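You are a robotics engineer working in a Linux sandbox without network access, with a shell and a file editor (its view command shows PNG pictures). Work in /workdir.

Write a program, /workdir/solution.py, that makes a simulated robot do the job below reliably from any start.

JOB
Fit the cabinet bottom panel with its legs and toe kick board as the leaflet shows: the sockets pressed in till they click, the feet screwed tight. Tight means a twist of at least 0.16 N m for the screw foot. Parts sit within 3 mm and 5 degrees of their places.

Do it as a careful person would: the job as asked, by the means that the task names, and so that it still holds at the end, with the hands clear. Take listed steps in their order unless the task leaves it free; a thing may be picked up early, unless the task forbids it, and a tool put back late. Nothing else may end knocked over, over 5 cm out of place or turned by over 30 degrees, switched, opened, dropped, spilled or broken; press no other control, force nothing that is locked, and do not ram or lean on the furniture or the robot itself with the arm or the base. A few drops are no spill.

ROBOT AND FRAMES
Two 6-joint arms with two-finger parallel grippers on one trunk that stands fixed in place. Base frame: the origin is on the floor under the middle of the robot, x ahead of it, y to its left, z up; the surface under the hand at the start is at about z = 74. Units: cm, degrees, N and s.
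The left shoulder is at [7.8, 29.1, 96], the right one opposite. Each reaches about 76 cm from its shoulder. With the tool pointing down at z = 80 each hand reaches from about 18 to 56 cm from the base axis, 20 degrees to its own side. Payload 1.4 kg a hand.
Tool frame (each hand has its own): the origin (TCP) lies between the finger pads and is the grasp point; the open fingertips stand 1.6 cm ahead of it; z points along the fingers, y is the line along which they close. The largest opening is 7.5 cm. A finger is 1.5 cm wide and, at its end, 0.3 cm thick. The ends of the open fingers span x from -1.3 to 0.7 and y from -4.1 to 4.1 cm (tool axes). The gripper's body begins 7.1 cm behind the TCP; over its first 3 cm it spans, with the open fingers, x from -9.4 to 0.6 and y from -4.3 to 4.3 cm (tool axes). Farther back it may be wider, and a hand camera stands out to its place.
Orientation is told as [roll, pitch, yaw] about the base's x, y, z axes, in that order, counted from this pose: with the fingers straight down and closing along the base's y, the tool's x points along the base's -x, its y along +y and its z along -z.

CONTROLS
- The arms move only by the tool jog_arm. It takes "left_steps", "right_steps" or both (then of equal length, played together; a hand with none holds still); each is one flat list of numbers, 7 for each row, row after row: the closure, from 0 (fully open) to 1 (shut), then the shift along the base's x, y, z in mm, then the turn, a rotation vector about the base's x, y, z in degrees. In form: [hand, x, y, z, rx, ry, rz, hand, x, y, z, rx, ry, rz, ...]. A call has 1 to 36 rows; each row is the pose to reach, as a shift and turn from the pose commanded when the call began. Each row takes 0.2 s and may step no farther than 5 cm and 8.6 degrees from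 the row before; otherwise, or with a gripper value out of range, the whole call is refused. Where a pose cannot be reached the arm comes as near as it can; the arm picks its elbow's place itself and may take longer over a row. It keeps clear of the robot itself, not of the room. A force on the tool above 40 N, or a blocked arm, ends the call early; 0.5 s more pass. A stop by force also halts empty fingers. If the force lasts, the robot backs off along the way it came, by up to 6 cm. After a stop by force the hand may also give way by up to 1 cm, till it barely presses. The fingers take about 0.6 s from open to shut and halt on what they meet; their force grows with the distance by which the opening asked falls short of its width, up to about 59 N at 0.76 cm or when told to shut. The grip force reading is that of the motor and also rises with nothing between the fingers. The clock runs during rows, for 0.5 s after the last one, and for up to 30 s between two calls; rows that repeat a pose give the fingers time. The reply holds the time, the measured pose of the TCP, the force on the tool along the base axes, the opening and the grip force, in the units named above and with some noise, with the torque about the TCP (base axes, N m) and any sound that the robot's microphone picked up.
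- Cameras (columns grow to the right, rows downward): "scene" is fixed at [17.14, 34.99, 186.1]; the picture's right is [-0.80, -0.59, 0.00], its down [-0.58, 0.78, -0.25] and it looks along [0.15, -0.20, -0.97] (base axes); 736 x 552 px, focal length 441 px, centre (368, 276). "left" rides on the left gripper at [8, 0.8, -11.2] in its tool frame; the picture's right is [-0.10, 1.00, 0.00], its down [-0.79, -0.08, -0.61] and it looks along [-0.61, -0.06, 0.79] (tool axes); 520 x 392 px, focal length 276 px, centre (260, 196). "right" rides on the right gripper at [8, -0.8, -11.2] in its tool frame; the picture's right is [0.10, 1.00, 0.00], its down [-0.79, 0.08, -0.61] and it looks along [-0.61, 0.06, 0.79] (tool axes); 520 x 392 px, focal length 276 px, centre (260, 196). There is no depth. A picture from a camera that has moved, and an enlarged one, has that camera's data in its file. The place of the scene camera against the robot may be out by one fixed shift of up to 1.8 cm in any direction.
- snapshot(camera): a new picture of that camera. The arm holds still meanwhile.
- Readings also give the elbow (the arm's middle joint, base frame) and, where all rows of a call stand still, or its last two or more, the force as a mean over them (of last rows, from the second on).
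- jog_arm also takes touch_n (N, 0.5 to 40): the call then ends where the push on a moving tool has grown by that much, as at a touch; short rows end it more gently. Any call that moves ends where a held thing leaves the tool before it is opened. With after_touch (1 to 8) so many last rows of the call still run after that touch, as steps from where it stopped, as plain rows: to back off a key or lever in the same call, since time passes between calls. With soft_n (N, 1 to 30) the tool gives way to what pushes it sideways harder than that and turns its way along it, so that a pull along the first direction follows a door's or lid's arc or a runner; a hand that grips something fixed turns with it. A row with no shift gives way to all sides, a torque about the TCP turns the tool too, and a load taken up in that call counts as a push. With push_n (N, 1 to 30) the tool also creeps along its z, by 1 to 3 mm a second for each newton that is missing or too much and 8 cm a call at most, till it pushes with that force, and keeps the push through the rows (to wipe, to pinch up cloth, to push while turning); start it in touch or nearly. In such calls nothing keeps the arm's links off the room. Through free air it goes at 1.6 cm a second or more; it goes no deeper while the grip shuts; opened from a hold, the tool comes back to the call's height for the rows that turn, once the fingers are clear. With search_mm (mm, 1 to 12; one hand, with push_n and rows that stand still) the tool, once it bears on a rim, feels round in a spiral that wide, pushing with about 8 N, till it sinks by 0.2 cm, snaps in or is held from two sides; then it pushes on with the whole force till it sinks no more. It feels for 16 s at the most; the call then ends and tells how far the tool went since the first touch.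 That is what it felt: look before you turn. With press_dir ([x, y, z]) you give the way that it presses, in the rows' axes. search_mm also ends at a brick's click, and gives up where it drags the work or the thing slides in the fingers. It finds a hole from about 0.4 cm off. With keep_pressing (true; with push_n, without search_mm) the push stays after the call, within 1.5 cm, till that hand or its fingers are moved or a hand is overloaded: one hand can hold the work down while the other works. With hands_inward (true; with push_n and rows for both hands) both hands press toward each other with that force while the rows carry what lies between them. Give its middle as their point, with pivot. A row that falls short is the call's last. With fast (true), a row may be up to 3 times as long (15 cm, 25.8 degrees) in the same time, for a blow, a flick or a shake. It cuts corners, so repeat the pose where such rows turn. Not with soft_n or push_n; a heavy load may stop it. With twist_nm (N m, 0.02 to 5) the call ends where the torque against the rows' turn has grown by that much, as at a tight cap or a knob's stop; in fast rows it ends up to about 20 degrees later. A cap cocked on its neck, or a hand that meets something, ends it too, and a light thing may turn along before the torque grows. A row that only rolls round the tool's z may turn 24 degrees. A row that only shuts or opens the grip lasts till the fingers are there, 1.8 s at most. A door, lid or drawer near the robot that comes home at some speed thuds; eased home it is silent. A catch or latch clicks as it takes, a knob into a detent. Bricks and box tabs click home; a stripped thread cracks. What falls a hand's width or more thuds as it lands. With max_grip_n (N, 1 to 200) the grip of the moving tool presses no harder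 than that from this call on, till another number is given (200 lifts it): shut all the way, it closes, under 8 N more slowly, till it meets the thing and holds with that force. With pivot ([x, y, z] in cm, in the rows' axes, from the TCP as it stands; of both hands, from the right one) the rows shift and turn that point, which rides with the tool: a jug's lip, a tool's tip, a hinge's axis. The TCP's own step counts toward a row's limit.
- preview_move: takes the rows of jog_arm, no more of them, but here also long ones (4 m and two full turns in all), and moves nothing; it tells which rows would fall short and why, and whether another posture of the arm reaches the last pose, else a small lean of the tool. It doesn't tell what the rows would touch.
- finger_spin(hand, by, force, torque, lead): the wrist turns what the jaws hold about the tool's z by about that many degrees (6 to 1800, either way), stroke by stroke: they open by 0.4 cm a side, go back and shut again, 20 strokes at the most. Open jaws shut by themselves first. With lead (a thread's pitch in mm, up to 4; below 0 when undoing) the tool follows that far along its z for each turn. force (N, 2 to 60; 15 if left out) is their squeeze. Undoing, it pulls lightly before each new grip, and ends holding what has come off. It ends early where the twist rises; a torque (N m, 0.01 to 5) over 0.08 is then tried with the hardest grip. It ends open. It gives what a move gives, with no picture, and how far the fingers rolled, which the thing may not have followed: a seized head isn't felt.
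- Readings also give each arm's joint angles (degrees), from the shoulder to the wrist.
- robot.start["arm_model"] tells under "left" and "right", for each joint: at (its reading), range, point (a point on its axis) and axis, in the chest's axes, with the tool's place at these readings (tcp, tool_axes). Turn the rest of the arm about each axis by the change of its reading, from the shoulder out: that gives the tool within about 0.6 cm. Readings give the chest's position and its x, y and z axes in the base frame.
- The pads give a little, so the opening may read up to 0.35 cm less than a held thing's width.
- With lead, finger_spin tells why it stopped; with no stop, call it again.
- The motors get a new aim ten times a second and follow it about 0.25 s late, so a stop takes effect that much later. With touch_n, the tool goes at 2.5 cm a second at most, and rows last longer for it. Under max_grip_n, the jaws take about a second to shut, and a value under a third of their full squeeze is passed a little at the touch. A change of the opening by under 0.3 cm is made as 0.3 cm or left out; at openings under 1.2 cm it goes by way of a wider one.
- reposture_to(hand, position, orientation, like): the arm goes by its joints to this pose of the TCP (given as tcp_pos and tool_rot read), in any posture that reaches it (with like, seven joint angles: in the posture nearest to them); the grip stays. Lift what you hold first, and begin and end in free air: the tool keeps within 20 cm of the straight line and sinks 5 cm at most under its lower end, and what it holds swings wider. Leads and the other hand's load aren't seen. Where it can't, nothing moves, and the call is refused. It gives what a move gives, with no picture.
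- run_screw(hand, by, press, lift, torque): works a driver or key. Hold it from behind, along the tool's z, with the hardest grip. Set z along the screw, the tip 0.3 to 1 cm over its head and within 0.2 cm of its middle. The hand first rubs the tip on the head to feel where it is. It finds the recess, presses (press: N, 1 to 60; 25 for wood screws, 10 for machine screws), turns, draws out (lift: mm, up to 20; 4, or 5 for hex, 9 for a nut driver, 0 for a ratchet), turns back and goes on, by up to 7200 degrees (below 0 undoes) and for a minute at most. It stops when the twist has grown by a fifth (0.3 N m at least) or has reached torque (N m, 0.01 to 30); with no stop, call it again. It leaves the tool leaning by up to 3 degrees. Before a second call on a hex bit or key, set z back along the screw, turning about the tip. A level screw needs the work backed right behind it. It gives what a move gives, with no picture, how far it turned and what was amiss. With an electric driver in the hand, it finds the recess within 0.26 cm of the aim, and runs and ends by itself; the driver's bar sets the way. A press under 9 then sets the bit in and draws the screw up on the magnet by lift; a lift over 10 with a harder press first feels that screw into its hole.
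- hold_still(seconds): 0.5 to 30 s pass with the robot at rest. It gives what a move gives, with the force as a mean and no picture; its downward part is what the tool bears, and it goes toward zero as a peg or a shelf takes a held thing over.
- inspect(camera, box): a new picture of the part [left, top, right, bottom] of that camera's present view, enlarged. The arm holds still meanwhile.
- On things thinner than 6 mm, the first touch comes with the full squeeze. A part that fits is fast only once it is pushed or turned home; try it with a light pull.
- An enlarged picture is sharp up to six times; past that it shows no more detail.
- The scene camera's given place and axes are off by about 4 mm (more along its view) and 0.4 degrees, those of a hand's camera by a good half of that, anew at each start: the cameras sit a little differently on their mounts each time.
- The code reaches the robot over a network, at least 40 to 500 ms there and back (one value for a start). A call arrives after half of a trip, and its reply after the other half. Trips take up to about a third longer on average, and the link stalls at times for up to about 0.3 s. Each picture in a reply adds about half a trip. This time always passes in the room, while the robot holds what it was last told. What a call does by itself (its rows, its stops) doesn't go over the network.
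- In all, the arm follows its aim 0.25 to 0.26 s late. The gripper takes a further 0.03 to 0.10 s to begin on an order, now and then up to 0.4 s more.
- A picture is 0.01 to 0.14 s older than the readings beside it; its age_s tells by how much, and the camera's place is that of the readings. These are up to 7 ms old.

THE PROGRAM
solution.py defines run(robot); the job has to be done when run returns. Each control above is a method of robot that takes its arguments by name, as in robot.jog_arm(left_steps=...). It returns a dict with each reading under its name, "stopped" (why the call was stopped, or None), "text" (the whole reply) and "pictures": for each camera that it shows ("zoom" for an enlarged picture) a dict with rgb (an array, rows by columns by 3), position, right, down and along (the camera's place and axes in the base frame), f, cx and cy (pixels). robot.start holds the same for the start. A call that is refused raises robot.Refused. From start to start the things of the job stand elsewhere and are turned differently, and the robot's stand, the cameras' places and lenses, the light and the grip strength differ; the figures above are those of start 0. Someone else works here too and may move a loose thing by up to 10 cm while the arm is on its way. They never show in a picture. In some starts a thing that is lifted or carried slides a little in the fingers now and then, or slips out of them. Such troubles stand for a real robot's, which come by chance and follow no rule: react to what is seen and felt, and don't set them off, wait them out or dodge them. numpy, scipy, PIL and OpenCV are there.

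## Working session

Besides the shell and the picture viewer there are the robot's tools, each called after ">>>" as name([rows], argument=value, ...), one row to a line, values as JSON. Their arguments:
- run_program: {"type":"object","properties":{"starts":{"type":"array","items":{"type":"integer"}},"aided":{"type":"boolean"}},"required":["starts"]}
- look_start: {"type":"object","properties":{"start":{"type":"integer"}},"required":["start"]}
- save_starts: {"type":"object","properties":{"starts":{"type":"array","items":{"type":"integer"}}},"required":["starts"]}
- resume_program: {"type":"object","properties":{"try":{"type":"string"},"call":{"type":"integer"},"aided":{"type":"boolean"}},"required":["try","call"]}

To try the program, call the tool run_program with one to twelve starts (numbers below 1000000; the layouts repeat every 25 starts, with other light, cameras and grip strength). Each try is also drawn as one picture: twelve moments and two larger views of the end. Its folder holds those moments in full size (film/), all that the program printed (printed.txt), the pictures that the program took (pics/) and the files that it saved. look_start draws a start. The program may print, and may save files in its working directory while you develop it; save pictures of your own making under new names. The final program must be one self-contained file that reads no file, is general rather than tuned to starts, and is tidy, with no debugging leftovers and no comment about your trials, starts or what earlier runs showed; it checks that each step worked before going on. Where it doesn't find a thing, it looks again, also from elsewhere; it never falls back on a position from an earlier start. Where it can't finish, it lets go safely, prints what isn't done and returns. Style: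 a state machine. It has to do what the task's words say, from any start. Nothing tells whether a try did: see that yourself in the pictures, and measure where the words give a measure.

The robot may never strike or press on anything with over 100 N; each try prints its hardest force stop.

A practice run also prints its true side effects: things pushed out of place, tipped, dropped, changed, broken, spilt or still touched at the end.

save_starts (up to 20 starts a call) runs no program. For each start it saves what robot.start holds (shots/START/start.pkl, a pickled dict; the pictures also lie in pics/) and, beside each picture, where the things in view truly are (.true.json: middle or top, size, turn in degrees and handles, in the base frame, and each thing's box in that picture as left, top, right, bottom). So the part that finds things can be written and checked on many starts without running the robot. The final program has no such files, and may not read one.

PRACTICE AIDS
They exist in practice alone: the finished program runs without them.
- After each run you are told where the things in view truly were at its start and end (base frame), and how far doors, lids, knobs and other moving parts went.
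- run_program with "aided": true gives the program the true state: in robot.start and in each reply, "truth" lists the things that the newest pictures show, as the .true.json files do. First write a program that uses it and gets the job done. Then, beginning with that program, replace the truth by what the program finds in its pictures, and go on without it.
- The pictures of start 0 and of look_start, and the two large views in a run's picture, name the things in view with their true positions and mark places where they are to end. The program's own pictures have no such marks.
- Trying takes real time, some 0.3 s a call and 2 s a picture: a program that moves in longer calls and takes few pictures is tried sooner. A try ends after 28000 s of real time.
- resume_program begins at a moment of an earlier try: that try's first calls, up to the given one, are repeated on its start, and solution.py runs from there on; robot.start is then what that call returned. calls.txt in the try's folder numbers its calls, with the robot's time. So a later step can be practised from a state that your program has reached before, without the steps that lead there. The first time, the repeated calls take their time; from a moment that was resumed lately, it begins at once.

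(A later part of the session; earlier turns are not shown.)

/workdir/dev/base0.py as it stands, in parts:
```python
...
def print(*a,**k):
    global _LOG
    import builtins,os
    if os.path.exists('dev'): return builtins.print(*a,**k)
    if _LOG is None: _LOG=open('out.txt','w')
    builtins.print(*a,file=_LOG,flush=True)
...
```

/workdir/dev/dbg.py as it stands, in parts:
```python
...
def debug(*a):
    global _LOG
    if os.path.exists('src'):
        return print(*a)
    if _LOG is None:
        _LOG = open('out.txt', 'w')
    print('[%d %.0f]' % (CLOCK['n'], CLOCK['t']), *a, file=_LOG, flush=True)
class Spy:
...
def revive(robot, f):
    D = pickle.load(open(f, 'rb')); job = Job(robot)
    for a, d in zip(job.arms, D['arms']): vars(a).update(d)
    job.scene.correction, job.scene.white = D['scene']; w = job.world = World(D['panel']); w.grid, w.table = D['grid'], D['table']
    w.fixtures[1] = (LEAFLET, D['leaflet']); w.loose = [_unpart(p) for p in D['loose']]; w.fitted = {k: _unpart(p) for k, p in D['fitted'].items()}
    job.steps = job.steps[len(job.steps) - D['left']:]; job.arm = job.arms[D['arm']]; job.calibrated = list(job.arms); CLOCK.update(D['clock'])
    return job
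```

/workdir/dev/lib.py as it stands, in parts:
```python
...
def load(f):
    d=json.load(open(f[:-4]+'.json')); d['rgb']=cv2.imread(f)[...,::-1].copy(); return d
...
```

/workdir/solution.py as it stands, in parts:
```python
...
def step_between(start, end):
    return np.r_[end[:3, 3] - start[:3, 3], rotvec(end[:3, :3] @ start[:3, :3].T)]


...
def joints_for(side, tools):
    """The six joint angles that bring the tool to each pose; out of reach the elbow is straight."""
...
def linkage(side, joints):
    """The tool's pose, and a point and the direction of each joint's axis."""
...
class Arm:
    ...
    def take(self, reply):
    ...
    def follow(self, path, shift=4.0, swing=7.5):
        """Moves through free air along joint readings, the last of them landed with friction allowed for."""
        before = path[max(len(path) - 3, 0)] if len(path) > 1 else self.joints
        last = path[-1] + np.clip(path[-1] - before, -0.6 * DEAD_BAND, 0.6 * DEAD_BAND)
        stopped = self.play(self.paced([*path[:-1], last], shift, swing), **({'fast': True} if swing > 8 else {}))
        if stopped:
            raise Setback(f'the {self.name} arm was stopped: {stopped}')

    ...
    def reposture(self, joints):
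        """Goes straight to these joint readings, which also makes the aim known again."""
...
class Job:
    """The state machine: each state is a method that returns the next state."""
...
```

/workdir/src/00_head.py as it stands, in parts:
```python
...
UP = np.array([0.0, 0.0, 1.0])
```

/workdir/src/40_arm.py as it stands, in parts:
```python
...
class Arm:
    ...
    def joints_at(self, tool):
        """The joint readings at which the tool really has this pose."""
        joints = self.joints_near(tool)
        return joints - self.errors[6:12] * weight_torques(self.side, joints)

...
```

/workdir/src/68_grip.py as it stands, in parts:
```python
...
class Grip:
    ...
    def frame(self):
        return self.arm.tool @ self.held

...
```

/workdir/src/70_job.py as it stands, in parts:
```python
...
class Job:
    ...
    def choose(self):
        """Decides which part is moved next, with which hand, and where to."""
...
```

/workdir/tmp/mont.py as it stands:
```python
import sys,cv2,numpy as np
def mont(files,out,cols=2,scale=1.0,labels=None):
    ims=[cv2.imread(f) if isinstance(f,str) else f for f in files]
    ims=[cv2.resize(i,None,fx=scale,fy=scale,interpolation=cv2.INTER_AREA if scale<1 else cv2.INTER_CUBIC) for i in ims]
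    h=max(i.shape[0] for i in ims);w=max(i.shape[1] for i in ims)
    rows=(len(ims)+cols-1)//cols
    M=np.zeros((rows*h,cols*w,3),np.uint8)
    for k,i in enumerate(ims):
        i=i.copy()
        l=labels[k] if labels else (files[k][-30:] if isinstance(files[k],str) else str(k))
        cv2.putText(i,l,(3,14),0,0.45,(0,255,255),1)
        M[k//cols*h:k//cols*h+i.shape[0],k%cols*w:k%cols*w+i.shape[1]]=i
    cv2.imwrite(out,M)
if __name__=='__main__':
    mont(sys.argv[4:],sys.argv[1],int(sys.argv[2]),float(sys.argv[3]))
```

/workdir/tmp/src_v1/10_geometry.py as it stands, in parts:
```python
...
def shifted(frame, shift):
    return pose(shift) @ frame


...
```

```bash
cd /workdir && sed -n 290,560p src/70_job.py; cat dev/dbg.py dev/guard.py dev/mk.sh dev/seg.sh dev/log.py
```

```text
                posture_costs(grip.arm, tools, rise) + crowding_costs(grip.arm, tools, [grip.hold], rise, self.obstacles())):
            kind, station = self.steps[0]
            choice = part.kind is kind and world.best_move(self.arms, [part], world.seats(kind, station), move._replace(grip=inv(grip.held)))
            self.move = choice[1] if choice else move._replace(target=part.frame, final=False)
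            grip.goal, rise = self.move.target, part.kind.rise if self.move.final else LIFT
            debug('  replanned', self.move.final, grip.goal[:3, 3])
        travel(grip.arm, grip.tool_for(rise), self.obstacles(), grip.load)
        grip.check()
        return State.LINE_UP if self.move.final else State.SET_DOWN

    def set_down(self):
        grip, part, world = self.grip, self.part, self.world
        if grip.hold.pad != PAST_TIPS:
            grip.refit(grip.arm.look(), world)
            grip.arm.line(grip.tool_for(0.7))
            grip.press(-0.1, 2, 5, (0, 0))
        grip.let_go()
        self.grip = None
        part.frame, part.sunk, part.tenon_known, part.read_from, part.shunned = grip.goal, False, False, [], []
        part.set_downs += 1
        view = self.arm.look()
        score, _ = world.evidence([view], part.shape, part.frame, part)
        debug('  put %.2f' % score, part.middle, truth_of(self, part))
        keep('put', view, [(part.shape, part.frame)])
        return State.CHOOSE if score > 0.5 else self.lose(part)

    # ---- fitting a part

    def line_up(self):
        """Holds the part just over its seat, as the hand's camera sees both."""
        grip, world, (kind, station) = self.grip, self.world, self.steps[0]
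        seat = inv(world.panel) @ self.move.target
        under = world.fitted.get((UNDERNEATH.get(kind.name), station))
        for look in range(3):
            view = grip.arm.look()
            grip.refit(view, world)
            panel = self.see_panel(view)
            grip.goal = (world.panel if panel is None else panel) @ seat
            self.move = self.move._replace(target=world.panel @ seat)
            if under:
                grip.goal = shifted(grip.goal, self.mouth_shift(view, under, grip.goal))
            off = grip.offset - np.r_[0, 0, ENTRIES[kind.name].touch + 0.6, 0, 0, 0]
            debug('  off', off, truth_of(self, grip.part, grip.frame))
            if look and norm(off[:3]) < 0.5 and norm(off[3:]) < 3:
                break
            if norm(off[:2]) > 1.5:
                grip.arm.line(shifted(grip.arm.tool, 1.5 * UP))
                return State.CARRY
            grip.arm.line(grip.tool_for(ENTRIES[kind.name].touch + 0.6))
            grip.check()
        return State.ENTER

    def mouth_shift(self, view, under, goal):
        """How far the top of the socket or leg that takes the held part lies beside the goal's axis."""
        shape = under.shape
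        guess = pose(goal[:3, 3] + (under.frame[2, 3] - self.move.target[2, 3]) * UP, under.frame[:3, :3])
        things = [thing for thing in self.world.things(under) if thing[0].colour == 'black' and norm(thing[1][:2, 3] - guess[:2, 3]) > 2]
        hidden = view.mask(things + [(self.part.kind.shape, self.grip.frame)], 3)
        found = fit(view, shape, guess, [0.15, 0.15, 0.03, 1.5, 1.5, 0.2] if under.kind is LEGS else [0.15, 0.15, 0.03, 0.2, 0.2, 1], hidden, 0.4)
        shift = (apply(found.frame, shape.corners.max(0) * UP) - goal[:3, 3]) * [1, 1, 0]
        debug('  mouth', shift, step_between(guess, found.frame), '%.2f %.2f %.2f' % found[2:])
        keep('mouth', view, [(shape, found.frame), (self.part.kind.shape, self.grip.frame)], hidden)
        return shift if found.support > 0.4 else np.zeros(3)

    def enter(self):
        """Feels the part into its hole."""
        grip, kind = self.grip, self.part.kind
        entry, grip.arm.heard = ENTRIES[kind.name], ''
        yaw = {'socket': 2 + self.entries / 2, 'leg': 6 + self.entries, 'board': 1}.get(kind.name, 0)
        if kind in (SOCKETS, BOARDS) and not self.entries:
            grip.spiral(entry.touch, (0.15, 0.6), (0, 3), yaw, 24)
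        elif kind in (SOCKETS, BOARDS) or self.entries % 2:
            grip.spiral(entry.touch, (0.8 + 0.08 * self.entries, 0.3), (1.5, 3), yaw, 33)
        else:
            ways = (grip.goal[:3, :3] @ rot_about('z', [45, 135, 225, 315]))[:, :, 0]
            ways = ways[np.argsort(ways @ -grip.arm.tool[:3, 2])]
            grip.tilt_in(entry.touch, ways[self.entries // 2 % 3], yaw, kind is CLIPS)
            if grip.offset[2] > entry.inside:
                grip.spiral(entry.touch - 0.1, (0.55, 0.3), (3, 3), yaw, 14)
        height = grip.press(max(grip.offset[2] - 0.3, entry.touch - 1), entry.force)
        debug('  ENTRY', kind.name, self.entries, '%.2f' % height, 'IN' if height < entry.inside else 'OUT', grip.arm.heard)
        if height < entry.inside or grip.arm.heard:
            return State.PRESS_HOME
        grip.press(entry.touch + 1.2, 0, 6)
        self.entries += 1
        if self.entries == MOST_ENTRIES:
            self.part.shunned.append(self.part.frame @ self.move.grip)
            raise Setback(f'the {kind.name} does not go in')
        return State.LINE_UP

    def press_home(self):
        grip, kind = self.grip, self.part.kind
        if kind is SOCKETS:
            for force in (18, 24, 30, 36):
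                if not grip.arm.heard:
                    grip.press(grip.offset[2], force)
            home = bool(grip.arm.heard)
        elif kind is FEET:
            home = True
        else:
            for force in (2, 2, 2, 2, 4, 7, 12):
                if grip.offset[2] > 0.25:
                    grip.press(max(grip.offset[2] - 2, -0.2), force)
            home = grip.offset[2] < 0.45
        if not home:
            grip.press(ENTRIES[kind.name].touch + 1.2, 0, 10)
            self.entries += 1
            if self.entries >= MOST_ENTRIES:
                raise Setback(f'the {kind.name} does not go home')
            return State.LINE_UP
        if kind is CLIPS:
            self.true_clip()
        grip.let_go()
        self.grip = None
        return State.VERIFY

    def true_clip(self):
        """Turns the held clip till its eye points straight to the front."""
        grip, world = self.grip, self.world
        for _ in range(4):
            view = grip.arm.look()
            grip.refit(view, world)
            self.see_panel(view)
            error = wrapped(yaw_of(grip.frame) - yaw_of(world.panel) - 180)
            debug('  clip error %.1f' % error, truth_of(self, grip.part, grip.frame))
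            if abs(error) < 0.7:
                return
            grip.goal = grip.goal @ turn('z', -error)
            grip.press(grip.offset[2], 0.5, 2)

    def verify(self):
        """Looks whether the part sits on its seat."""
        part, world, (kind, station) = self.part, self.world, self.steps[0]
        seat, clicked = inv(world.panel) @ self.move.target, kind is SOCKETS and self.arm.heard
        raised = pose(1.25 * UP * (kind is FEET))
        for bearing in (None, 90, -90):
            view = self.arm.look() if bearing is None else self.look_at(part.middle, (26, 32), 40, bearing)
            if view:
                self.see_panel(view)
                part.frame, part.sunk = world.panel @ seat @ raised, bool(kind.sunk)
                score, weight = world.evidence([view], part.shape, part.frame, part)
                debug('  verify %.2f %.2f' % (score, weight), part.middle, truth_of(self, part))
                keep('verify', view, [(kind.shape, part.frame)])
                if clicked or score > 0.45:
                    world.loose.remove(part)
                    world.fitted[kind.name, station] = part
                    if kind is not FEET:
                        self.steps.pop(0)
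                    return State.CHOOSE
        return self.lose(part)

    def screw(self):
        """Turns a foot in, stroke by stroke, and tightens it."""
        part, world, (kind, station) = self.part, self.world, self.steps[0]
        arm, grips = choose_stroke(self.arms, part.frame, world.obstacles(part))
        if not arm:
            choice = self.clear_way([part])
            if not choice:
                return self.give_up('there is no room to turn a foot')
            self.part, self.move = choice
            return State.APPROACH
        hold, point = FEET.holds[0], part.frame[:3, 3]
        self.use(arm)
        arm.open_to(hold.width + hold.play)
        travel(arm, backed_off(part.frame @ grips[0]), self.obstacles())
        view = arm.look()
        self.see_panel(view)
        hidden = world.hiding(view, part.shape, part.frame, part)
        found = fit(view, part.shape, part.frame, [0.3, 0.3, 0.2, 1, 1, 0.1], hidden, 0.6)
        debug('  stroke', arm.name, 7.5 * (len(grips) - 1), 'tilt %.0f' % lean_of(grips[0] @ turn('x', 180)), step_between(part.frame, found.frame), '%.2f %.2f %.2f' % found[2:])
        keep('foot', view, [(FOOT, found.frame)], hidden)
        foot = shifted(part.frame, (found.frame[:3, 3] - part.frame[:3, 3]) * [0.5, 0.5, 0] * (found.support > 0.5))
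        lowest = world.seats(kind, station)[0][2, 3]

        def aims(tools, force):
            return [arm.aim_for(foot @ tool, -force * UP, foot[:3, 3]) for tool in tools]

        arm.line(backed_off(foot @ grips[0], 0.5), foot @ grips[0])
        free_twist, turns = 0.1, 0.0
        while turns < 9:
            arm.work_fingers(0)
            if not grips_something(arm, hold):
                raise Setback('the fingers missed the foot')
            stopped = arm.play(aims(grips[1:], 3), twist_nm=0.25)
            reached = int(np.argmin([norm(step_between(foot @ grip, arm.tool)[3:]) for grip in grips]))
            turns += reached * 7.5 / 360
            debug('  turned %.2f' % turns, 'twist', arm.twist, step_between(foot @ grips[reached], arm.tool), 'F %.1f' % arm.pressing(), arm.width, stopped and stopped[:60])
            if stopped and self.tighten(foot, max(TIGHT_TWIST, free_twist + 0.22)):
                arm.work_fingers(hold.width + hold.play)
                arm.line(backed_off(arm.tool))
                part.frame = shifted(part.frame, (lowest - part.frame[2, 3]) * UP)
                self.steps.pop(0)
                return State.CHOOSE
            free_twist = free_twist if stopped else arm.twist
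            part.frame = shifted(part.frame, -min(0.2 * reached * 7.5 / 360, part.frame[2, 3] - lowest) * UP)
            foot[2, 3] = part.frame[2, 3]
            arm.open_to(6.0)
            arm.play(aims([grips[reached]] * 2, 0))
            if arm.play(aims(grips[reached::-2], 0) + aims(grips[:1], 0), fast=True):
                raise Setback('the hand was stopped on its way round the foot')
            if stopped:
                arm.reposture(arm.aim)
        del world.fitted[kind.name, station]
        world.loose.append(part)
        raise Setback('the foot does not get tight')

    def tighten(self, foot, twist):
        """Turns the held foot on by single degrees; whether the twist has come up."""
        arm = self.arm
        tool, point = arm.tool, pose(foot[:3, 3])
        for angle in range(1, 16):
            arm.play([arm.aim_for(point @ turn('z', -angle) @ inv(point) @ tool, -min(4 * angle, 8) * UP, foot[:3, 3])])
            debug('  tighten', angle, arm.twist, 'F %.1f' % arm.pressing(), step_between(tool, arm.tool))
            if arm.twist >= twist:
                arm.play([arm.joints_at(arm.tool)] * 2)
                return True
        return False

    # ---- after a setback, and at the end

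    def recover(self):
        """Gets the hand clear; a part that it still holds is put back, one that it has lost is looked for."""
        arm, grip, part = self.arm, self.grip, self.part
        if grip and grips_something(arm, grip.hold) and grip.part.failures < 2:
            part.failures += 1
            arm.line(shifted(arm.tool, LIFT * UP))
            arm.reposture(arm.aim)
            self.move = self.move._replace(target=part.frame, final=False)
            grip.goal = part.frame
            return State.CARRY
        self.grip = None
        place = grip and apply(grip.frame, part.kind.shape.middle)
        arm.work_fingers(min(max(arm.width, self.move.hold.width if self.move else 0) + 1.5, FULL_OPENING))
        arm.line(backed_off(arm.tool, 0.7 if arm.tool[2, 3] < TABLE_Z + 14 else 0.1))
        arm.reposture(arm.aim)
        if not self.world:
            self.calibrated = []
            return State.FIND_PANEL
        if len(self.calibrated) < 2:
            return State.CALIBRATE
        if grip:
            part.frame = grip.frame
            if self.move.final and norm((place - self.move.target[:3, 3])[:2]) < 2.5:
                arm.heard = ''
                return State.VERIFY
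        return self.lose(part) if part in self.world.loose else State.CHOOSE

    def finish(self):
        """Puts down what a hand still holds, takes the hands clear and tells what is left to do."""
        if self.grip:
            grip, self.grip.goal = self.grip, self.part.frame
            travel(grip.arm, grip.tool_for(LIFT), self.obstacles(), grip.load)
            grip.press(0, 2, 8, (0, 0))
            grip.let_go()
            self.grip = None
        if self.world:
            for arm in self.arms:
                self.park(arm)
        self.report()
        return State.DONE


def run(robot):
    Job(robot).run()


# ---- development aids
import os, pickle, time
np.set_printoptions(precision=2, suppress=True, linewidth=200)
_LOG = None
CLOCK = {'t': 0, 'n': 0}
def debug(*a):
    global _LOG
    if os.path.exists('src'):
        return print(*a)
    if _LOG is None:
        _LOG = open('out.txt', 'w')
    print('[%d %.0f]' % (CLOCK['n'], CLOCK['t']), *a, file=_LOG, flush=True)
class Spy:
    def __init__(s, robot):
        s._r = robot; s.start = robot.start; s.Refused = robot.Refused; s.last = robot.start
    def __getattr__(s, name):
        def call(**k):
            r = getattr(s._r, name)(**k); CLOCK['n'] += 1; CLOCK['t'] = r.get('time_s', CLOCK['t']); s.last = r
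            if r.get('truth') is not None and 'pictures' in r and r['pictures']: s.truth = r['truth']
            extra = {a: b for a, b in r.items() if not a.startswith(('left', 'right', 'chest', 'text', 'time_s', 'pictures', 'truth', 'both')) and b is not None}
            extra = {a: b for a, b in extra.items() if 'joints allow' not in a and not a.startswith(('stopped in', 'stops so'))}
            if extra and name not in ('snapshot', 'inspect'): debug('   reply', name, extra)
            return r
        return call
def keep(tag, view, items, hidden=None):
    "saves an overlay picture"
    if os.path.exists('src'): return
    im = (255 * (view.rgb / 255) ** .6).astype('uint8')[..., ::-1].copy()
    hidden = view.hidden if hidden is None else hidden
    im[(hidden > 0) & (cv2.erode(hidden, np.ones((3, 3), 'uint8')) == 0)] = (255, 120, 0)
    k = 2 if im.shape[1] < 600 else 1.5
    im = cv2.resize(im, None, fx=k, fy=k, interpolation=cv2.INTER_CUBIC)
    for sh, T in items:
        P, _, ol = sh.seen_from(apply(inv(T), view.eye))
        for p, s in zip(view.project(apply(T, P)) * k - .5, ol):
            if abs(p).max() < 5000: cv2.circle(im, tuple(int(x) for x in p * 8), 7, (0, 0, 255) if s else (0, 255, 0), -1, cv2.LINE_AA, 3)
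    cv2.imwrite('k%04d_%s.jpg' % (CLOCK['n'], tag), im, [1, 85])
def stash(tag, obj):
    if not os.path.exists('src'): pickle.dump(obj, open('s%04d_%s.pkl' % (CLOCK['n'], tag), 'wb'))
def why_short(arm, path, width, load, obstacles):
    tools = np.array([true_tool(arm.side, joints, arm.errors) for joints in path])
    points, radii = robot_points(arm.side, tools, width)
    if load is not None:
        points, radii = np.concatenate([points, apply(tools, load)], 1), np.r_[radii, np.zeros(len(load))]
    things = obstacles.supports + obstacles.others
    gaps = clearance(points, radii, things, table=True); k = 1 + gaps[1:-1].argmin()
    names = {id(v): n for n, v in globals().items() if isinstance(v, Shape)}
    g = min((float(clearance(points[k], radii, [t])), names.get(id(t[0]), '?')) for t in things)
    ball = np.argmin(clearance(points[k][:, None], radii[:, None], things))
    return 'k%d gap %.1f ends %.1f %.1f %s ball %d at %s' % (k, gaps[k], gaps[0], gaps[-1], g[1], ball, points[k][ball])
TRUE_NAMES = {'leg socket': 'socket', 'plinth leg': 'leg', 'kick clip': 'clip', 'screw foot': 'foot', 'toe kick board': 'board', 'leg holder': 'leg holder', 'socket holder': 'socket holder', 'cabinet bottom panel': 'panel'}
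ALL_KINDS = {k.name: k for k in [SOCKETS, LEGS, CLIPS, FEET, BOARDS] + HOLDERS}
def truth_of(job, part, frame=None):
    T = getattr(job.robot, 'truth', None) or []
    mid = apply(part.frame if frame is None else frame, part.kind.shape.middle)
    mine = [t for t in T if TRUE_NAMES.get(t['name']) == part.kind.name]
    if not mine: return ''
    t = min(mine, key=lambda t: norm(np.array(t['centre']) - mid)); P = [p for p in T if p['name'].startswith('cab')]
    return 'TRUE %s yaw %s tilt %s' % (t['centre'], t['yaw'], t['tilt']) + (' panel %s %s' % (P[0]['centre'][:2], P[0]['yaw']) if P else '')
def show_world(job, views):
    w = job.world
    for p in w.loose: debug('  W', p.kind.name, p.middle, 'yaw %.0f lean %.0f' % (yaw_of(p.frame), lean_of(p.frame)), p.sunk)
    debug('  missing', {k: w.missing(v) for k, v in ALL_KINDS.items() if w.missing(v)})
    if views: keep('world', views[-1], [t for p in w.loose for t in p.things] + [(PANEL, w.panel)] + w.fixtures[1:])
    if not w.fitted: stash('W', (w.panel, [(p.kind.name, p.frame, p.sunk) for p in w.loose], w.fixtures[1][1], w.table))
def _part(p): return dict(vars(p), kind=p.kind.name)
def _unpart(d):
    p = Part(ALL_KINDS[d['kind']], d['frame']); vars(p).update(d); p.kind = ALL_KINDS[d['kind']]; return p
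class Enough(BaseException): pass
STOP = {}
def checkpoint(job, state):
    if state is State.CHOOSE:
        w = job.world
        stash('J', dict(arms=[{k: v for k, v in vars(a).items() if k != 'robot'} for a in job.arms], scene=(job.scene.correction, job.scene.white),
                        panel=w.panel, grid=w.grid, table=w.table, leaflet=w.fixtures[1][1], loose=[_part(p) for p in w.loose],
                        fitted={k: _part(p) for k, p in w.fitted.items()}, left=len(job.steps), arm=job.arms.index(job.arm), clock=dict(CLOCK)))
        if len(job.steps) <= STOP.get('left', -1): raise Enough()
    if CLOCK['t'] > STOP.get('t', 1e9) or job.setbacks > STOP.get('setbacks', 99): raise Enough()
def revive(robot, f):
    D = pickle.load(open(f, 'rb')); job = Job(robot)
    for a, d in zip(job.arms, D['arms']): vars(a).update(d)
    job.scene.correction, job.scene.white = D['scene']; w = job.world = World(D['panel']); w.grid, w.table = D['grid'], D['table']
    w.fixtures[1] = (LEAFLET, D['leaflet']); w.loose = [_unpart(p) for p in D['loose']]; w.fitted = {k: _unpart(p) for k, p in D['fitted'].items()}
    job.steps = job.steps[len(job.steps) - D['left']:]; job.arm = job.arms[D['arm']]; job.calibrated = list(job.arms); CLOCK.update(D['clock'])
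    return job
def run(robot):
    import traceback, glob
    robot = Spy(robot); t0 = time.process_time()
    try:
        if STOP.get('resume'): revive(robot, STOP['resume']).run(State.CHOOSE)
        else: Job(robot).run()
    except Enough: print('stopped early')
    except Exception: debug(traceback.format_exc()); print('EXC', traceback.format_exc()[-200:])
    debug('cpu %.0f' % (time.process_time() - t0))
#!/bin/bash
# usage: mk.sh "left=11, t=900"
cd /workdir; (cat src/*.py dev/dbg.py; echo "STOP.update($1)"; cat dev/guard.py) > solution.py; python -m py_compile solution.py && echo built; python -m pyflakes solution.py 2>/dev/null | head
#!/bin/bash
# seg.sh RUN FROM TO [grep -v pattern]
awk -v a=$2 -v b=$3 '/^\[[0-9]+ [0-9]+\]/{n=substr($1,2)+0} n>=a && n<=b' /workdir/runs/$1/out.txt | grep -v "${4:-cand\|  W }" | sed 's/  */ /g; s/\[ /[/g; s/ \]/]/g; s/; the commanded pose.*//' | cut -c1-${W:-170}
import sys,glob,re
# compact view of runs: log.py RUNPREFIX
for f in sorted(sum([glob.glob('/workdir/runs/%s*/out.txt'%a) for a in sys.argv[1:]],[])):
    out=[]; t=0
    for l in open(f):
        m=re.match(r'\[(\d+) (\d+)\] +(.*)',l)
        if not m:
            if 'Error' in l or 'line ' in l: out.append('\n   '+l.strip()[:160])
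            continue
        n,t,x=m[1],m[2],m[3]
        if x.startswith('move'):
            w=x.split(); out.append(' | %s%s%s@%s'%(w[1][:2],'L' if ' left ' in x else 'R','' if re.search(r'cost \S+ True',x) else '>',n))
        elif x.startswith('ENTRY'): w=x.split(); out.append(' %s%s'%(w[3],'+' if w[4]=='IN' else '-'))
        elif x.startswith('SETBACK'): out.append(' [%s %s]'%(n,x[8:90]))
        elif x.startswith('== SURVEY'): out.append(' SURVEY@'+n)
        elif x.startswith('missing') and x!='missing {}': out.append(x[7:])
        elif x.startswith('gone'): out.append(' gone:'+x.split()[1])
        elif x.startswith('tenon'): out.append(' T')
        elif x.startswith('verify') and float(x.split()[1])<.6: out.append(' v'+x.split()[1])
        elif x.startswith('put') and float(x.split()[1])<.6: out.append(' put'+x.split()[1])
        elif x.startswith('stroke'): out.append(' screw'+x.split()[1][0].upper()+x.split()[2])
        elif x.startswith('tighten'): out.append(' t%.2f'%float(x.split()[2]))
        elif x.startswith('route short'): out.append(' short'+x.split()[2])
        elif x.startswith('replanned'): out.append(' replan')
        elif x.startswith('reply') and 'snap' not in x and 'torque grew' not in x: out.append(' {%s %s}'%(n,x[6:110]))
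        elif x.startswith('== DONE'): out.append(' DONE')
    print(f.split('/')[-2],'t=%s'%t,''.join(out))
```

```bash
cd /workdir && ls runs | tail -8 && ls runs/022_start1 | grep -v '^k0\|^s0' ; ls runs/022_start1/film; python dev/log.py 022
```

```text
020_start55
020_start56
020_start57
021_start1
022_start0
022_start1
022_start2
022_start6
calls.txt
film
film.png
out.txt
pics
printed.txt
solution.py
00_0s.png
01_38s.png
02_99s.png
03_146s.png
04_208s.png
05_311s.png
06_486s.png
07_670s.png
08_828s.png
09_972s.png
10_1195s.png
11_1357s.png
022_start0 t=1552  SURVEY@30 | soL@49 0.54+ | soL@67 0.55+ | soL@84 SURVEY@86 | soL@88 0.48+ | soL@106 0.55+ | leR@123 T | leR@127 T | leR@130 0.14+ | leR@149 -0.21+ | leR@165 T | leR@168 1.75- 0.08+ | leR>@193 | leL>@207 | leL@224 T | leL@227 -0.08+ | clL@243 4.78+ | clR@265 4.24+ | foL@289 1.05+ screwL210.0 t0.09 t0.18 t0.27 t0.29 t0.34 | foR@379 -0.06+ v0.15 v0.12 v0.13 SURVEY@401 | foR@403 SURVEY@405 | foR@411 | foR@413 [417 the fingers missed the foot] SURVEY@420 | foR@436 1.34+ screwL135.0 t0.29 t0.40 t0.59 | foR>@528 | foL@544 | foL@547 1.20+ screwL210.0 t0.17 t0.28 t0.26 t0.35 SURVEY@636
022_start1 t=1357  SURVEY@30 | soL@49 0.48+ | soL@67 1.20- 0.57+ | soL@94 0.46+ | soL@112 0.45+ | leL@129 T | leL@132 0.01+ | leR@148 T | leR@152 0.12+ | leR@171 T | leR@174 0.29+ | leL@191 T | leL@196 -0.14+ | clL@214 4.52+ | clL@233 3.83+ v0.30 v0.48 | foL@255 1.10+ screwL165.0 t0.27 t0.32 t0.42 | foR@334 [341 the fingers missed the foot] SURVEY@344 | foR@346 1.28+ screwR127.5 t0.14 t0.22 t0.30 t0.31 t0.31 t0.31 t0.31 t0.32 t0.31 t0.34 | foR@445 1.47+ screwL210.0 t0.14 t0.18 t0.29 t0.24 t0.27 t0.30 t0.30 t0.35 | foR@540 1.24+ screwR225.0 t0.10 t0.12 t0.34 | boR>@623 | boR>@626 | boR>@628 put0.48 SURVEY@642 | boR@644 -0.00+ DONE
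022_start2 t=1512  SURVEY@30 | soL@49 0.88- 0.81+ {72 jog_arm {'stopped': 'stopped in row 4 (left hand): the arm was blocked; the commanded pose is now the me} {73 jog_arm {'stopped': 'stopped in row 8 (left hand): the arm was blocked; the commanded pose is now the me} 0.75+ {85 jog_arm {'stopped': 'stopped in row 3 (left hand): the arm was blocked; the commanded pose is now the me} {86 jog_arm {'stopped': 'stopped in row 8 (left hand): the arm was blocked; the commanded pose is now the me} 0.76+ {98 jog_arm {'stopped': 'stopped in row 3 (left hand): the arm was blocked; the commanded pose is now the me} {99 jog_arm {'stopped': 'stopped in row 8 (left hand): the arm was blocked; the commanded pose is now the me} 0.78+ {111 jog_arm {'stopped': 'stopped in row 3 (left hand): the arm was blocked; the commanded pose is now the me} {112 jog_arm {'stopped': 'stopped in row 8 (left hand): the arm was blocked; the commanded pose is now the me} 0.81+ {124 jog_arm {'stopped': 'stopped in row 1 (left hand): the arm was blocked; the commanded pose is now the me} {125 jog_arm {'stopped': 'stopped in row 8 (left hand): the arm was blocked; the commanded pose is now the me} [126 the socket does not go home] | soL@136 0.86- 0.78+ {158 jog_arm {'stopped': 'stopped in row 1 (left hand): the arm was blocked; the commanded pose is now the me} 0.93- 0.35+ | soL@181 0.70+ {195 jog_arm {'stopped': 'stopped in row 4 (left hand): the arm was blocked; the commanded pose is now the me} | soL@200 0.94- 0.38+ | soL@225 0.56+ | leL@243 T | leL@246 -0.10+ | leR@264 T | leR@269 0.38+ | leR@286 T | leR@289 [294 the leg does not come free] | leR@304 T | leR@307 0.31+ | leR>@324 short0.5 | leL>@338 | leL>@354 | leL@368 T | leL@371 -0.11+ | clL@390 6.08- 6.08- 4.29+ | clL@422 4.49+ v0.58 | foL@445 {456 jog_arm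 {'stopped': 'stopped in row 14 (left hand): the force on the tool passed its limit at 40 N (the } 1.02+ screwL142.5 t0.25 t0.33 | foL@533 [542 the left arm is held back] put0.00 SURVEY@552 | foL>@555 | foL@558 SURVEY@560 | foL@563 [572 the left arm is held back] | foL@582 SURVEY@584 | foL@588 0.70+ {604 jog_arm {'heard': 'thud'}} v0.08 v0.00 v0.15 SURVEY@609 | foR>@649 | foL@664 -0.40+ v0.15 v0.00 v0.14 SURVEY@686 | foL>@716 SURVEY@718 {'foot': 1} | foR>@756 SURVEY@759
022_start6 t=1476  SURVEY@29 | soL@48 0.50+ | soL@66 0.47+ | soL@86 0.43+ | soL@103 0.45+ | leL>@121 [126 the leg does not come free] | leL>@136 | leL@150 T | leL@153 -0.09+ | leR@170 | leL@170 T | leL@173 0.03+ | leL@189 0.06+ | leR@205 T | leR@209 0.01+ | clL@225 4.81+ | clL@248 4.04+ v0.59 | foL@270 0.94+ screwL135.0 t0.30 t0.39 | foR@360 1.37+ screwL127.5 t0.33 | foL@456 1.01+ screwL217.5 t0.27 t0.36 | foL@538 1.02+ screwL172.5 t0.12 t0.13 t0.23 t0.30 t0.28 t0.29 t0.36 | boR@642 [649 the board does not come free] | boR@659 [664 the board does not come free] | boR@674 | boR@676 | boR@678 | boR@680 {687 jog_arm {'stopped': 'stopped in row 7 (right hand): the held thing left the tool; the commanded pose is } [687 the right arm was stopped: stopped in row 7 (right hand): the held thing left the ] SURVEY@690 | boR@694 -0.02+ DONE
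```

View /workdir/runs/022_start1/film.png

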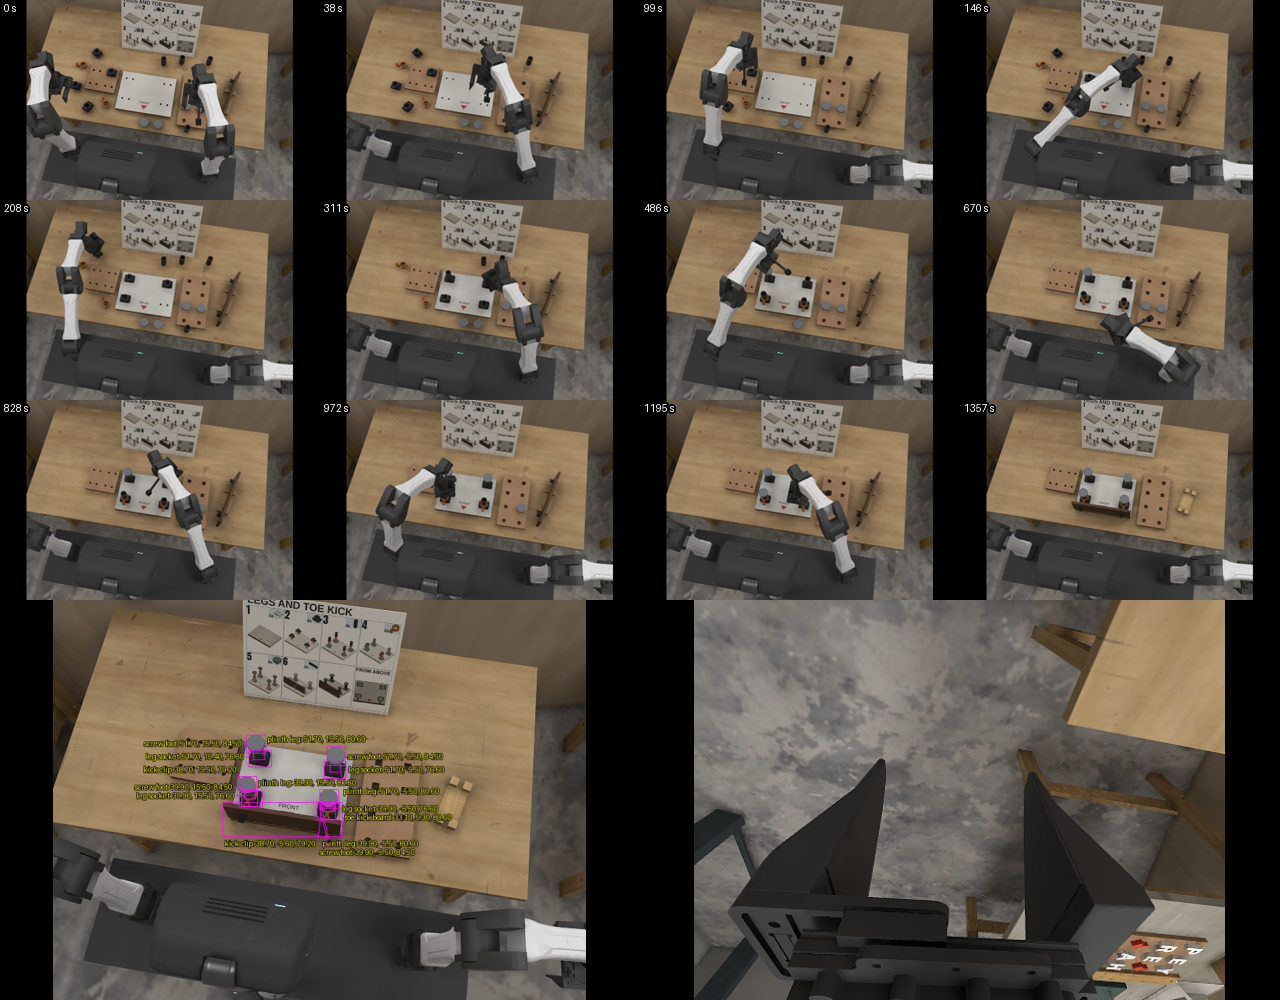

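```bash
cd /workdir && W=200 dev/seg.sh 022_start2 533 545; echo; W=200 dev/seg.sh 022_start2 563 573; echo; W=200 dev/seg.sh 022_start2 289 295;  echo; W=200 dev/seg.sh 022_start6 121 127; echo; W=200 dev/seg.sh 022_start6 642 650; grep -h resync runs/022_*/out.txt | cut -c1-120
```

```text
[533 969] == CHOOSE ('foot', 1)
[533 969] move foot [37.28 -21.12 75.67] lean 0 True left (4.7, (-0.15, 0.9), 2.55, 1.8) tilt 30 cost 3.5 True [58.15 -0.31 82.8]
[533 969] == APPROACH ('foot', 1)
[534 973] resync left False [-0.13 0.64 -0.44 0.3 0.28 1.65]
[536 974] seen [0.42 0.2 0.16 0.09 0.62 -0.] 0.61 1.00 0.92 TRUE [37.0, -21.0, 75.8] yaw -94.0 tilt 0
[536 974] == GRASP ('foot', 1)
[538 977] grasp [0.14 -0.1 0.14 -0.27 -0.16 -0.05] 4.63 [0.21 -0.21 0.15 -0.42 -0.47 0.05]
[540 978] inhand [-0.08 0.01 0.23 1.42 0.94 -0.02] tight 0.86 0.57 0.92 loose 0.86
[540 978] == CARRY ('foot', 1)
[541 982] resync left True [-0.06 -2.39 2.18 -5.1 0.3 -0.14]
[542 983] SETBACK the left arm is held back
[542 983] == RECOVER ('foot', 1)
[544 985] == CARRY ('foot', 1)
[545 989] == SET_DOWN ('foot', 1)

[563 1038] panel [0.14 -0.01 0.06 0.05 -0.04 -0.09] 0.97 0.38 0.84
[563 1038] missing {}
[563 1038] == CHOOSE ('foot', 1)
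[563 1038] move foot [33.6 -12.53 75.55] lean 0 False left (4.7, (-0.15, 0.9), 2.55, 1.8) tilt 30 cost 3.5 True [57.15 0.25 82.8]
[563 1038] == APPROACH ('foot', 1)
[566 1049] seen [0.32 -0.43 0.44 -0.35 -1.63 0.] 0.62 1.00 0.85 TRUE [33.4, -13.3, 75.7] yaw -114.0 tilt 6
[566 1049] == GRASP ('foot', 1)
[568 1053] grasp [0.04 0.03 0.01 0.08 0.04 0.07] 4.6 [0.04 0.02 0.03 0.09 0.04 0.07]
[570 1054] inhand [0.33 -0.18 -0.14 0.2 -3.25 -0.] tight 0.45 0.39 0.87 loose 0.48
[570 1054] == CARRY ('foot', 1)
[571 1057] resync left True [0.03 -1.37 -0.1 -1.1 -0.18 -0.11]
[572 1058] SETBACK the left arm is held back
[572 1058] == RECOVER ('foot', 1)

[289 496] tenon [-0.1 0.19 0. -0.15 0.56 56.46] 47.49538661648323 0.89 1.00 0.87 TRUE [67.1, -2.1, 77.8] yaw -43.0 tilt 0
[289 496] == CHOOSE ('leg', 2)
[289 496] move leg [67.6 -2.08 77.69] lean 0 False right (3.0, (-0.5, 0.1), 6.0, 0) tilt 53 cost 3.3 True [45.68 20.61 76.8]
[289 496] == APPROACH ('leg', 2)
[291 503] seen [0.05 -0.03 0.02 -0.54 0.13 -0.] 0.72 1.00 0.79 TRUE [67.1, -2.1, 77.8] yaw -43.0 tilt 0
[291 503] == GRASP ('leg', 2)
[293 506] grasp [-0.08 0.03 0.29 0.15 -0.57 0.43] 2.91 [-0.07 0.09 0.45 -0.04 -0.63 0.07]
[294 507] SETBACK the leg does not come free
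[294 507] == RECOVER ('leg', 2)

[121 230] panel [0.01 -0.02 0.02 -0.29 0.05 -0.12] 0.98 0.50 0.87
[121 230] verify 0.91 1.00 [44.73 2.71 76.65] TRUE [45.1, 4.5, 76.6] yaw -90.0 tilt 1
[121 230] == CHOOSE ('leg', 0)
[121 230] move leg [68.47 0.05 77.51] lean 0 False left (3.0, (-0.15, 0.9), 6.2, 0) tilt 52 cost 3.8 False [34.04 8.22 74.]
[121 230] == APPROACH ('leg', 0)
[123 238] seen [-0.1 0.03 0.23 -0.05 0.38 0.] 0.84 1.00 0.88 TRUE [68.7, 1.8, 77.8] yaw -23.0 tilt 0 panel [49.8, 15.0] -90.0
[123 238] == GRASP ('leg', 0)
[125 242] grasp [0.04 -0.07 0.28 -0.16 -0.18 -0.19] 2.86 [0.06 -0.02 0.31 -0.1 -0.22 0.09]
[126 243] SETBACK the leg does not come free
[126 243] == RECOVER ('leg', 0)

[642 1361] == CHOOSE ('board', 2)
[642 1361] move board [57.61 -39.27 78.78] lean 1 False right (1.2, (-1.0, -1.0), 8.4, 0) tilt 22 cost 1.8 True [39.31 13.61 75.8]
[642 1361] == APPROACH ('board', 2)
[643 1365] resync left False [0.14 -0.49 0.23 0.21 0.43 1.06]
[646 1369] seen [0.94 0.36 0.04 0.24 0.44 0.17] 0.68 0.73 0.77 TRUE [53.5, -39.7, 78.8] yaw -169.0 tilt 0
[646 1369] == GRASP ('board', 2)
[648 1373] grasp [-0.01 0.01 0.01 -0.23 -0.04 -0.04] 1.18 [0.06 -0.03 0.03 -0.23 -0.05 -0.03]
[649 1375] SETBACK the board does not come free
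[649 1375] == RECOVER ('board', 2)
[380 816] resync left False [-0.07  0.09 -0.45  0.08 -0.06  0.41]
[529 1195] resync left False [-0.42 -0.07 -0.05 -0.12 -0.05  1.17]
[637 1444] resync left False [ 0.03  0.11 -0.37  0.39 -0.06  0.71]
[335 653] resync left False [-0.11 -0.1  -0.08  0.2  -0.03  1.27]
[446 897] resync right False [-0.4   0.06  0.09 -0.   -0.48 -0.71]
[541 1104] resync left False [ 0.02 -0.35 -0.16  0.3   0.06  0.89]
[624 1291] resync right False [-0.19 -0.    0.49 -0.39 -0.44 -0.32]
[182 310] resync left False [-0.84 -0.74 -2.56  1.76 -2.83 -0.1 ]
[201 342] resync left False [ 0.01 -2.25 -0.66  0.41  0.78  0.16]
[463 802] resync left False [ 0.3   2.22 -5.64  3.1   0.92  0.61]
[534 973] resync left False [-0.13  0.64 -0.44  0.3   0.28  1.65]
[541 982] resync left True [-0.06 -2.39  2.18 -5.1   0.3  -0.14]
[571 1057] resync left True [ 0.03 -1.37 -0.1  -1.1  -0.18 -0.11]
[361 721] resync left False [-0.69 -0.41 -0.14  0.38 -0.39  0.99]
[457 957] resync left False [-0.2  -1.06  0.6  -0.08  0.13  1.44]
[539 1148] resync left False [ 0.36  0.65 -0.51  0.6   0.7   1.51]
[643 1365] resync left False [ 0.14 -0.49  0.23  0.21  0.43  1.06]
```

```bash
cd /workdir && sed -n 536,545p runs/022_start2/calls.txt | cut -c1-600; ls runs/022_start2/k05[3-7]*
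```

```text
536 974.1 s snapshot
537 975.9 s jog_arm
538 977.1 s jog_arm
539 978.3 s jog_arm
540 978.4 s snapshot
541 982.0 s jog_arm
542 982.9 s reposture_to
543 984.1 s jog_arm
544 984.9 s reposture_to
545 988.6 s jog_arm
runs/022_start2/k0536_pick.jpg
runs/022_start2/k0540_hand.jpg
runs/022_start2/k0546_hand.jpg
runs/022_start2/k0552_put.jpg
runs/022_start2/k0555_panel.jpg
runs/022_start2/k0555_world.jpg
runs/022_start2/k0558_pick.jpg
runs/022_start2/k0560_pick.jpg
runs/022_start2/k0563_panel.jpg
runs/022_start2/k0563_world.jpg
runs/022_start2/k0566_pick.jpg
runs/022_start2/k0570_hand.jpg
runs/022_start2/k0576_hand.jpg
```

```bash
cd /workdir && cat dev/lib.py dev/data.py; cat > tmp/lag1.py <<'E'
exec(open('dev/lib.py').read())
import pickle,glob
class R:
    start=pickle.load(open(glob.glob('shots/*/start.pkl')[0],'rb')); Refused=Exception
for f in ['runs/022_start2/s0533_J.pkl','runs/022_start2/s0563_J.pkl','runs/022_start2/s0289_J.pkl','runs/022_start6/s0121_J.pkl','runs/022_start6/s0642_J.pkl']:
    j=revive(R,f); j.choose()
    m=j.move
    for T in (j.part.frame@m.grip, shifted(j.part.frame@m.grip,2.8*UP), shifted(m.target@m.grip,2.8*UP)):
        print('   ',m.arm.joints_at(T), T[:3,3])
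E
OMP_NUM_THREADS=1 python tmp/lag1.py
```

```text
import os,glob,json,pickle,sys,time
os.chdir('/workdir'); sys.path.insert(0,'tmp')
for _f in sorted(glob.glob('src/*.py')): exec(compile(open(_f).read(),_f,'exec'))
np.set_printoptions(precision=2,suppress=True,linewidth=170)
from mont import mont
def load(f):
    d=json.load(open(f[:-4]+'.json')); d['rgb']=cv2.imread(f)[...,::-1].copy(); return d
def guess_white(rgb):
    im=rgb.reshape(-1,3).astype(float)+1; a=np.log(im[:,0]/im[:,1]);b=np.log(im[:,2]/im[:,1])
    wood=(b<-.2)&(b>-.55)&(a>.02)&(a<.25)&(im.mean(1)>55)
    return np.percentile(im[wood],60,axis=0)/(np.exp([.18,0,-.33])*.70)
def overlay(view,items,k=2,box=None,gam=.6,hidden=None):
    im=(255*(view.rgb/255)**gam).astype('uint8')[...,::-1].copy()
    if hidden is not None: im[hidden>0,0]=160
    o=np.zeros(2)
    if box is not None:
        o=np.array(box[:2],int); im=cv2.warpAffine(im,np.float32([[1,0,-o[0]],[0,1,-o[1]]]),(int(box[2]-box[0]),int(box[3]-box[1])))
    im=cv2.resize(im,None,fx=k,fy=k,interpolation=cv2.INTER_CUBIC)
    for sh,T in items:
        P,_,ol=sh.seen_from(apply(inv(T),view.eye))
        for p,s in zip((view.project(apply(T,P))-o)*k-.5,ol):
            if abs(p).max()<5000: cv2.circle(im,tuple(int(x) for x in p*8),7,(0,0,255) if s else (0,255,0),-1,cv2.LINE_AA,3)
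    return im
def crop(view,sh,T,size=380,pad=1.25,**k):
    uv=view.project(apply(T,sh.corners)); c=(uv.min(0)+uv.max(0))/2; r=int(np.ptp(uv,axis=0).max()*pad/2)+2
    c=c.astype(int); return cv2.resize(overlay(view,[(sh,T)],size/(2*r),[c[0]-r,c[1]-r,c[0]+r,c[1]+r],**k),(size,size))
exec(open('dev/dbg.py').read())
def unpack(d):
    v=View.__new__(View); v.frame,v.focal,v.centre,v.white=d['frame'],d['focal'],d['centre'],d['white']; v.rgb=d['rgb'].astype('float32')
    v.hidden=np.unpackbits(d['hidden'])[:v.rgb.shape[0]*v.rgb.shape[1]].reshape(v.rgb.shape[:2]); v._colours={}; return v
FILES=sorted(glob.glob('runs/019*/s*_D.pkl')+glob.glob('runs/02[01]*/s*_D.pkl'))
NAMES={'leg socket':SOCKETS,'plinth leg':LEGS,'kick clip':CLIPS,'screw foot':FEET,'toe kick board':BOARDS,'leg holder':HOLDERS[0],'socket holder':HOLDERS[1]}
def data(f):
    D=pickle.load(open(f,'rb')); D['views']=[unpack(v) for v in D['sweep']]; D['scene']=unpack(D['scene']); return D
  move foot [ 37.28 -21.12  75.67] lean 0 True left (4.7, (-0.15, 0.9), 2.55, 1.8) tilt 30 cost 3.5 True [58.15 -0.31 82.8 ]
    [61.49 65.98 51.17 28.7  94.53  4.87] [ 36.94 -20.64  77.5 ]
    [61.48 63.97 48.64 33.24 94.52  4.86] [ 36.94 -20.64  80.3 ]
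    [32.22 60.72 35.08 50.29 92.29  0.36] [57.65 -0.02 89.09]
  move foot [ 33.6  -12.53  75.55] lean 0 False left (4.7, (-0.15, 0.9), 2.55, 1.8) tilt 30 cost 3.5 True [57.15  0.25 82.8 ]
    [ 62.63  45.89  90.36  12.6  104.75  22.73] [ 33.11 -12.19  77.38]
    [ 62.61  42.75  88.79  17.3  104.74  22.71] [ 33.11 -12.19  80.18]
    [32.3  55.26 45.45 45.42 92.44  0.6 ] [56.64  0.54 89.09]
  move leg [67.6  -2.08 77.69] lean 0 False right (3.0, (-0.5, 0.1), 6.0, 0) tilt 53 cost 3.3 True [45.68 20.61 76.8 ]
    [ 20.64  73.64  42.07  15.43  69.66 -16.42] [67.34 -2.36 79.56]
    [ 20.62  71.37  40.17  19.6   69.64 -16.43] [67.34 -2.36 82.36]
    [ 45.6   63.51  47.3   26.76  56.87 -30.26] [45.68 20.22 85.26]
  move leg [68.47  0.05 77.51] lean 0 False left (3.0, (-0.15, 0.9), 6.2, 0) tilt 52 cost 3.8 False [34.04  8.22 74.  ]
    [22.48 69.66 48.74  7.41 81.21 -2.34] [67.81  0.5  80.34]
    [22.47 67.26 47.01 11.54 81.21 -2.35] [67.81  0.5  83.14]
    [ 16.82  22.15 120.93  32.33  37.71 -81.67] [34.25  9.   83.43]
  move board [ 57.61 -39.27  78.78] lean 1 False right (1.2, (-1.0, -1.0), 8.4, 0) tilt 22 cost 1.8 True [39.31 13.61 75.8 ]
    [-10.71  46.51  78.49  33.17  80.91 -23.86] [ 54.62 -39.84  81.07]
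    [-10.72  44.43  75.49  38.25  80.9  -23.87] [ 54.62 -39.84  83.87]
    [ 49.93  57.7   45.84  57.52  74.14 -40.57] [39.28 10.57 85.69]
```

```bash
cd /workdir && cat > tmp/xlag.py <<'E'
def run(robot):
    robot=Spy(robot)
    job=Job(robot)
    for arm in job.arms: arm.reposture(joints_for(arm.side, arm.parking))
    arm=job.arms[0]
    for q in ([32,30,70,50,92,0],[32.3,55.26,45.45,45.42,92.44,0.6],[32.22,60.72,35.08,50.29,92.29,0.36],[32.22,62,28,55,92.29,0.36],[32,30,70,50,92,0],[32.22,60.72,35.08,50.29,92.29,0.36],[22.48,62,48.74,7.41,81.21,-2.34],[22.47,59.5,47.01,11.54,81.21,-2.35]):
        q=np.array(q,float)
        arm.follow([q],4,7.5)
        debug(q,'lag',arm.aim-arm.joints, step_between(arm.reading,linkage(1,arm.aim)[0]),'J',robot.last['left_joint angles'],robot.last['left_contact_force'])
        debug([k for k in robot.last if 'allow' in k],[v for k,v in robot.last.items() if 'allow' in k])
        arm.take(robot.hold_still(seconds=1.5))
        debug('   later',arm.aim-arm.joints)
E
(cat src/*.py dev/dbg.py tmp/xlag.py) > solution.py
```

```text
(no output)
```

>>> run_program(starts=[2], aided=true)

```text
start 2: the program ran to its end; ended at 37 s after 18 calls; force stops 0; side effects: none; picture: runs/023_start2/film.png
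truly, at the start (base frame, cm): plinth leg middle [66.1, 8.5, 77.8], turned -127.0 degrees; plinth leg middle [67.1, -2.1, 77.8], turned -43.0 degrees; plinth leg middle [68.2, -18.0, 77.8], turned 53.0 degrees; plinth leg middle [70.0, -25.9, 75.5], turned -95.0 degrees; kick clip middle [40.4, 53.8, 74.8], turned -107.0 degrees; kick clip middle [38.0, 40.4, 74.8], turned 179.0 degrees; toe kick board middle [55.5, -30.6, 79.4], turned 2.0 degrees; leg socket middle [52.3, 39.3, 76.6], turned -86.0 degrees; screw foot middle [33.1, -4.7, 75.6], turned -110.0 degrees; leg socket middle [52.8, 30.7, 76.6], turned -86.0 degrees; screw foot middle [37.0, -21.0, 75.8], turned -94.0 degrees; leg socket middle [36.7, 31.2, 75.8], turned 84.0 degrees; screw foot middle [33.4, -13.3, 75.7], turned -114.0 degrees; leg socket middle [59.3, 50.1, 75.8], turned -12.0 degrees; screw foot middle [44.8, -21.5, 75.8], turned -94.0 degrees; leg holder middle [48.9, -17.7, 74.9], turned -94.0 degrees
truly, at the end (base frame, cm): plinth leg middle [66.1, 8.5, 77.8], turned -127.0 degrees; plinth leg middle [67.1, -2.1, 77.8], turned -43.0 degrees; plinth leg middle [68.2, -18.0, 77.8], turned 53.0 degrees; plinth leg middle [70.0, -25.9, 75.5], turned -95.0 degrees; kick clip middle [40.4, 53.8, 74.8], turned -107.0 degrees; kick clip middle [38.0, 40.4, 74.8], turned 179.0 degrees; toe kick board middle [55.5, -30.6, 79.4], turned 2.0 degrees; leg socket middle [52.3, 39.3, 76.6], turned -86.0 degrees; screw foot middle [33.1, -4.7, 75.6], turned -110.0 degrees; leg socket middle [52.8, 30.7, 76.6], turned -86.0 degrees; screw foot middle [37.0, -21.0, 75.8], turned -94.0 degrees; leg socket middle [36.7, 31.2, 75.8], turned 84.0 degrees; screw foot middle [33.4, -13.3, 75.7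], turned -114.0 degrees; leg socket middle [59.3, 50.1, 75.8], turned -12.0 degrees; screw foot middle [44.8, -21.5, 75.8], turned -94.0 degrees; leaflet middle [83.8, 0.3, 87.3], turned -85.0 degrees
```

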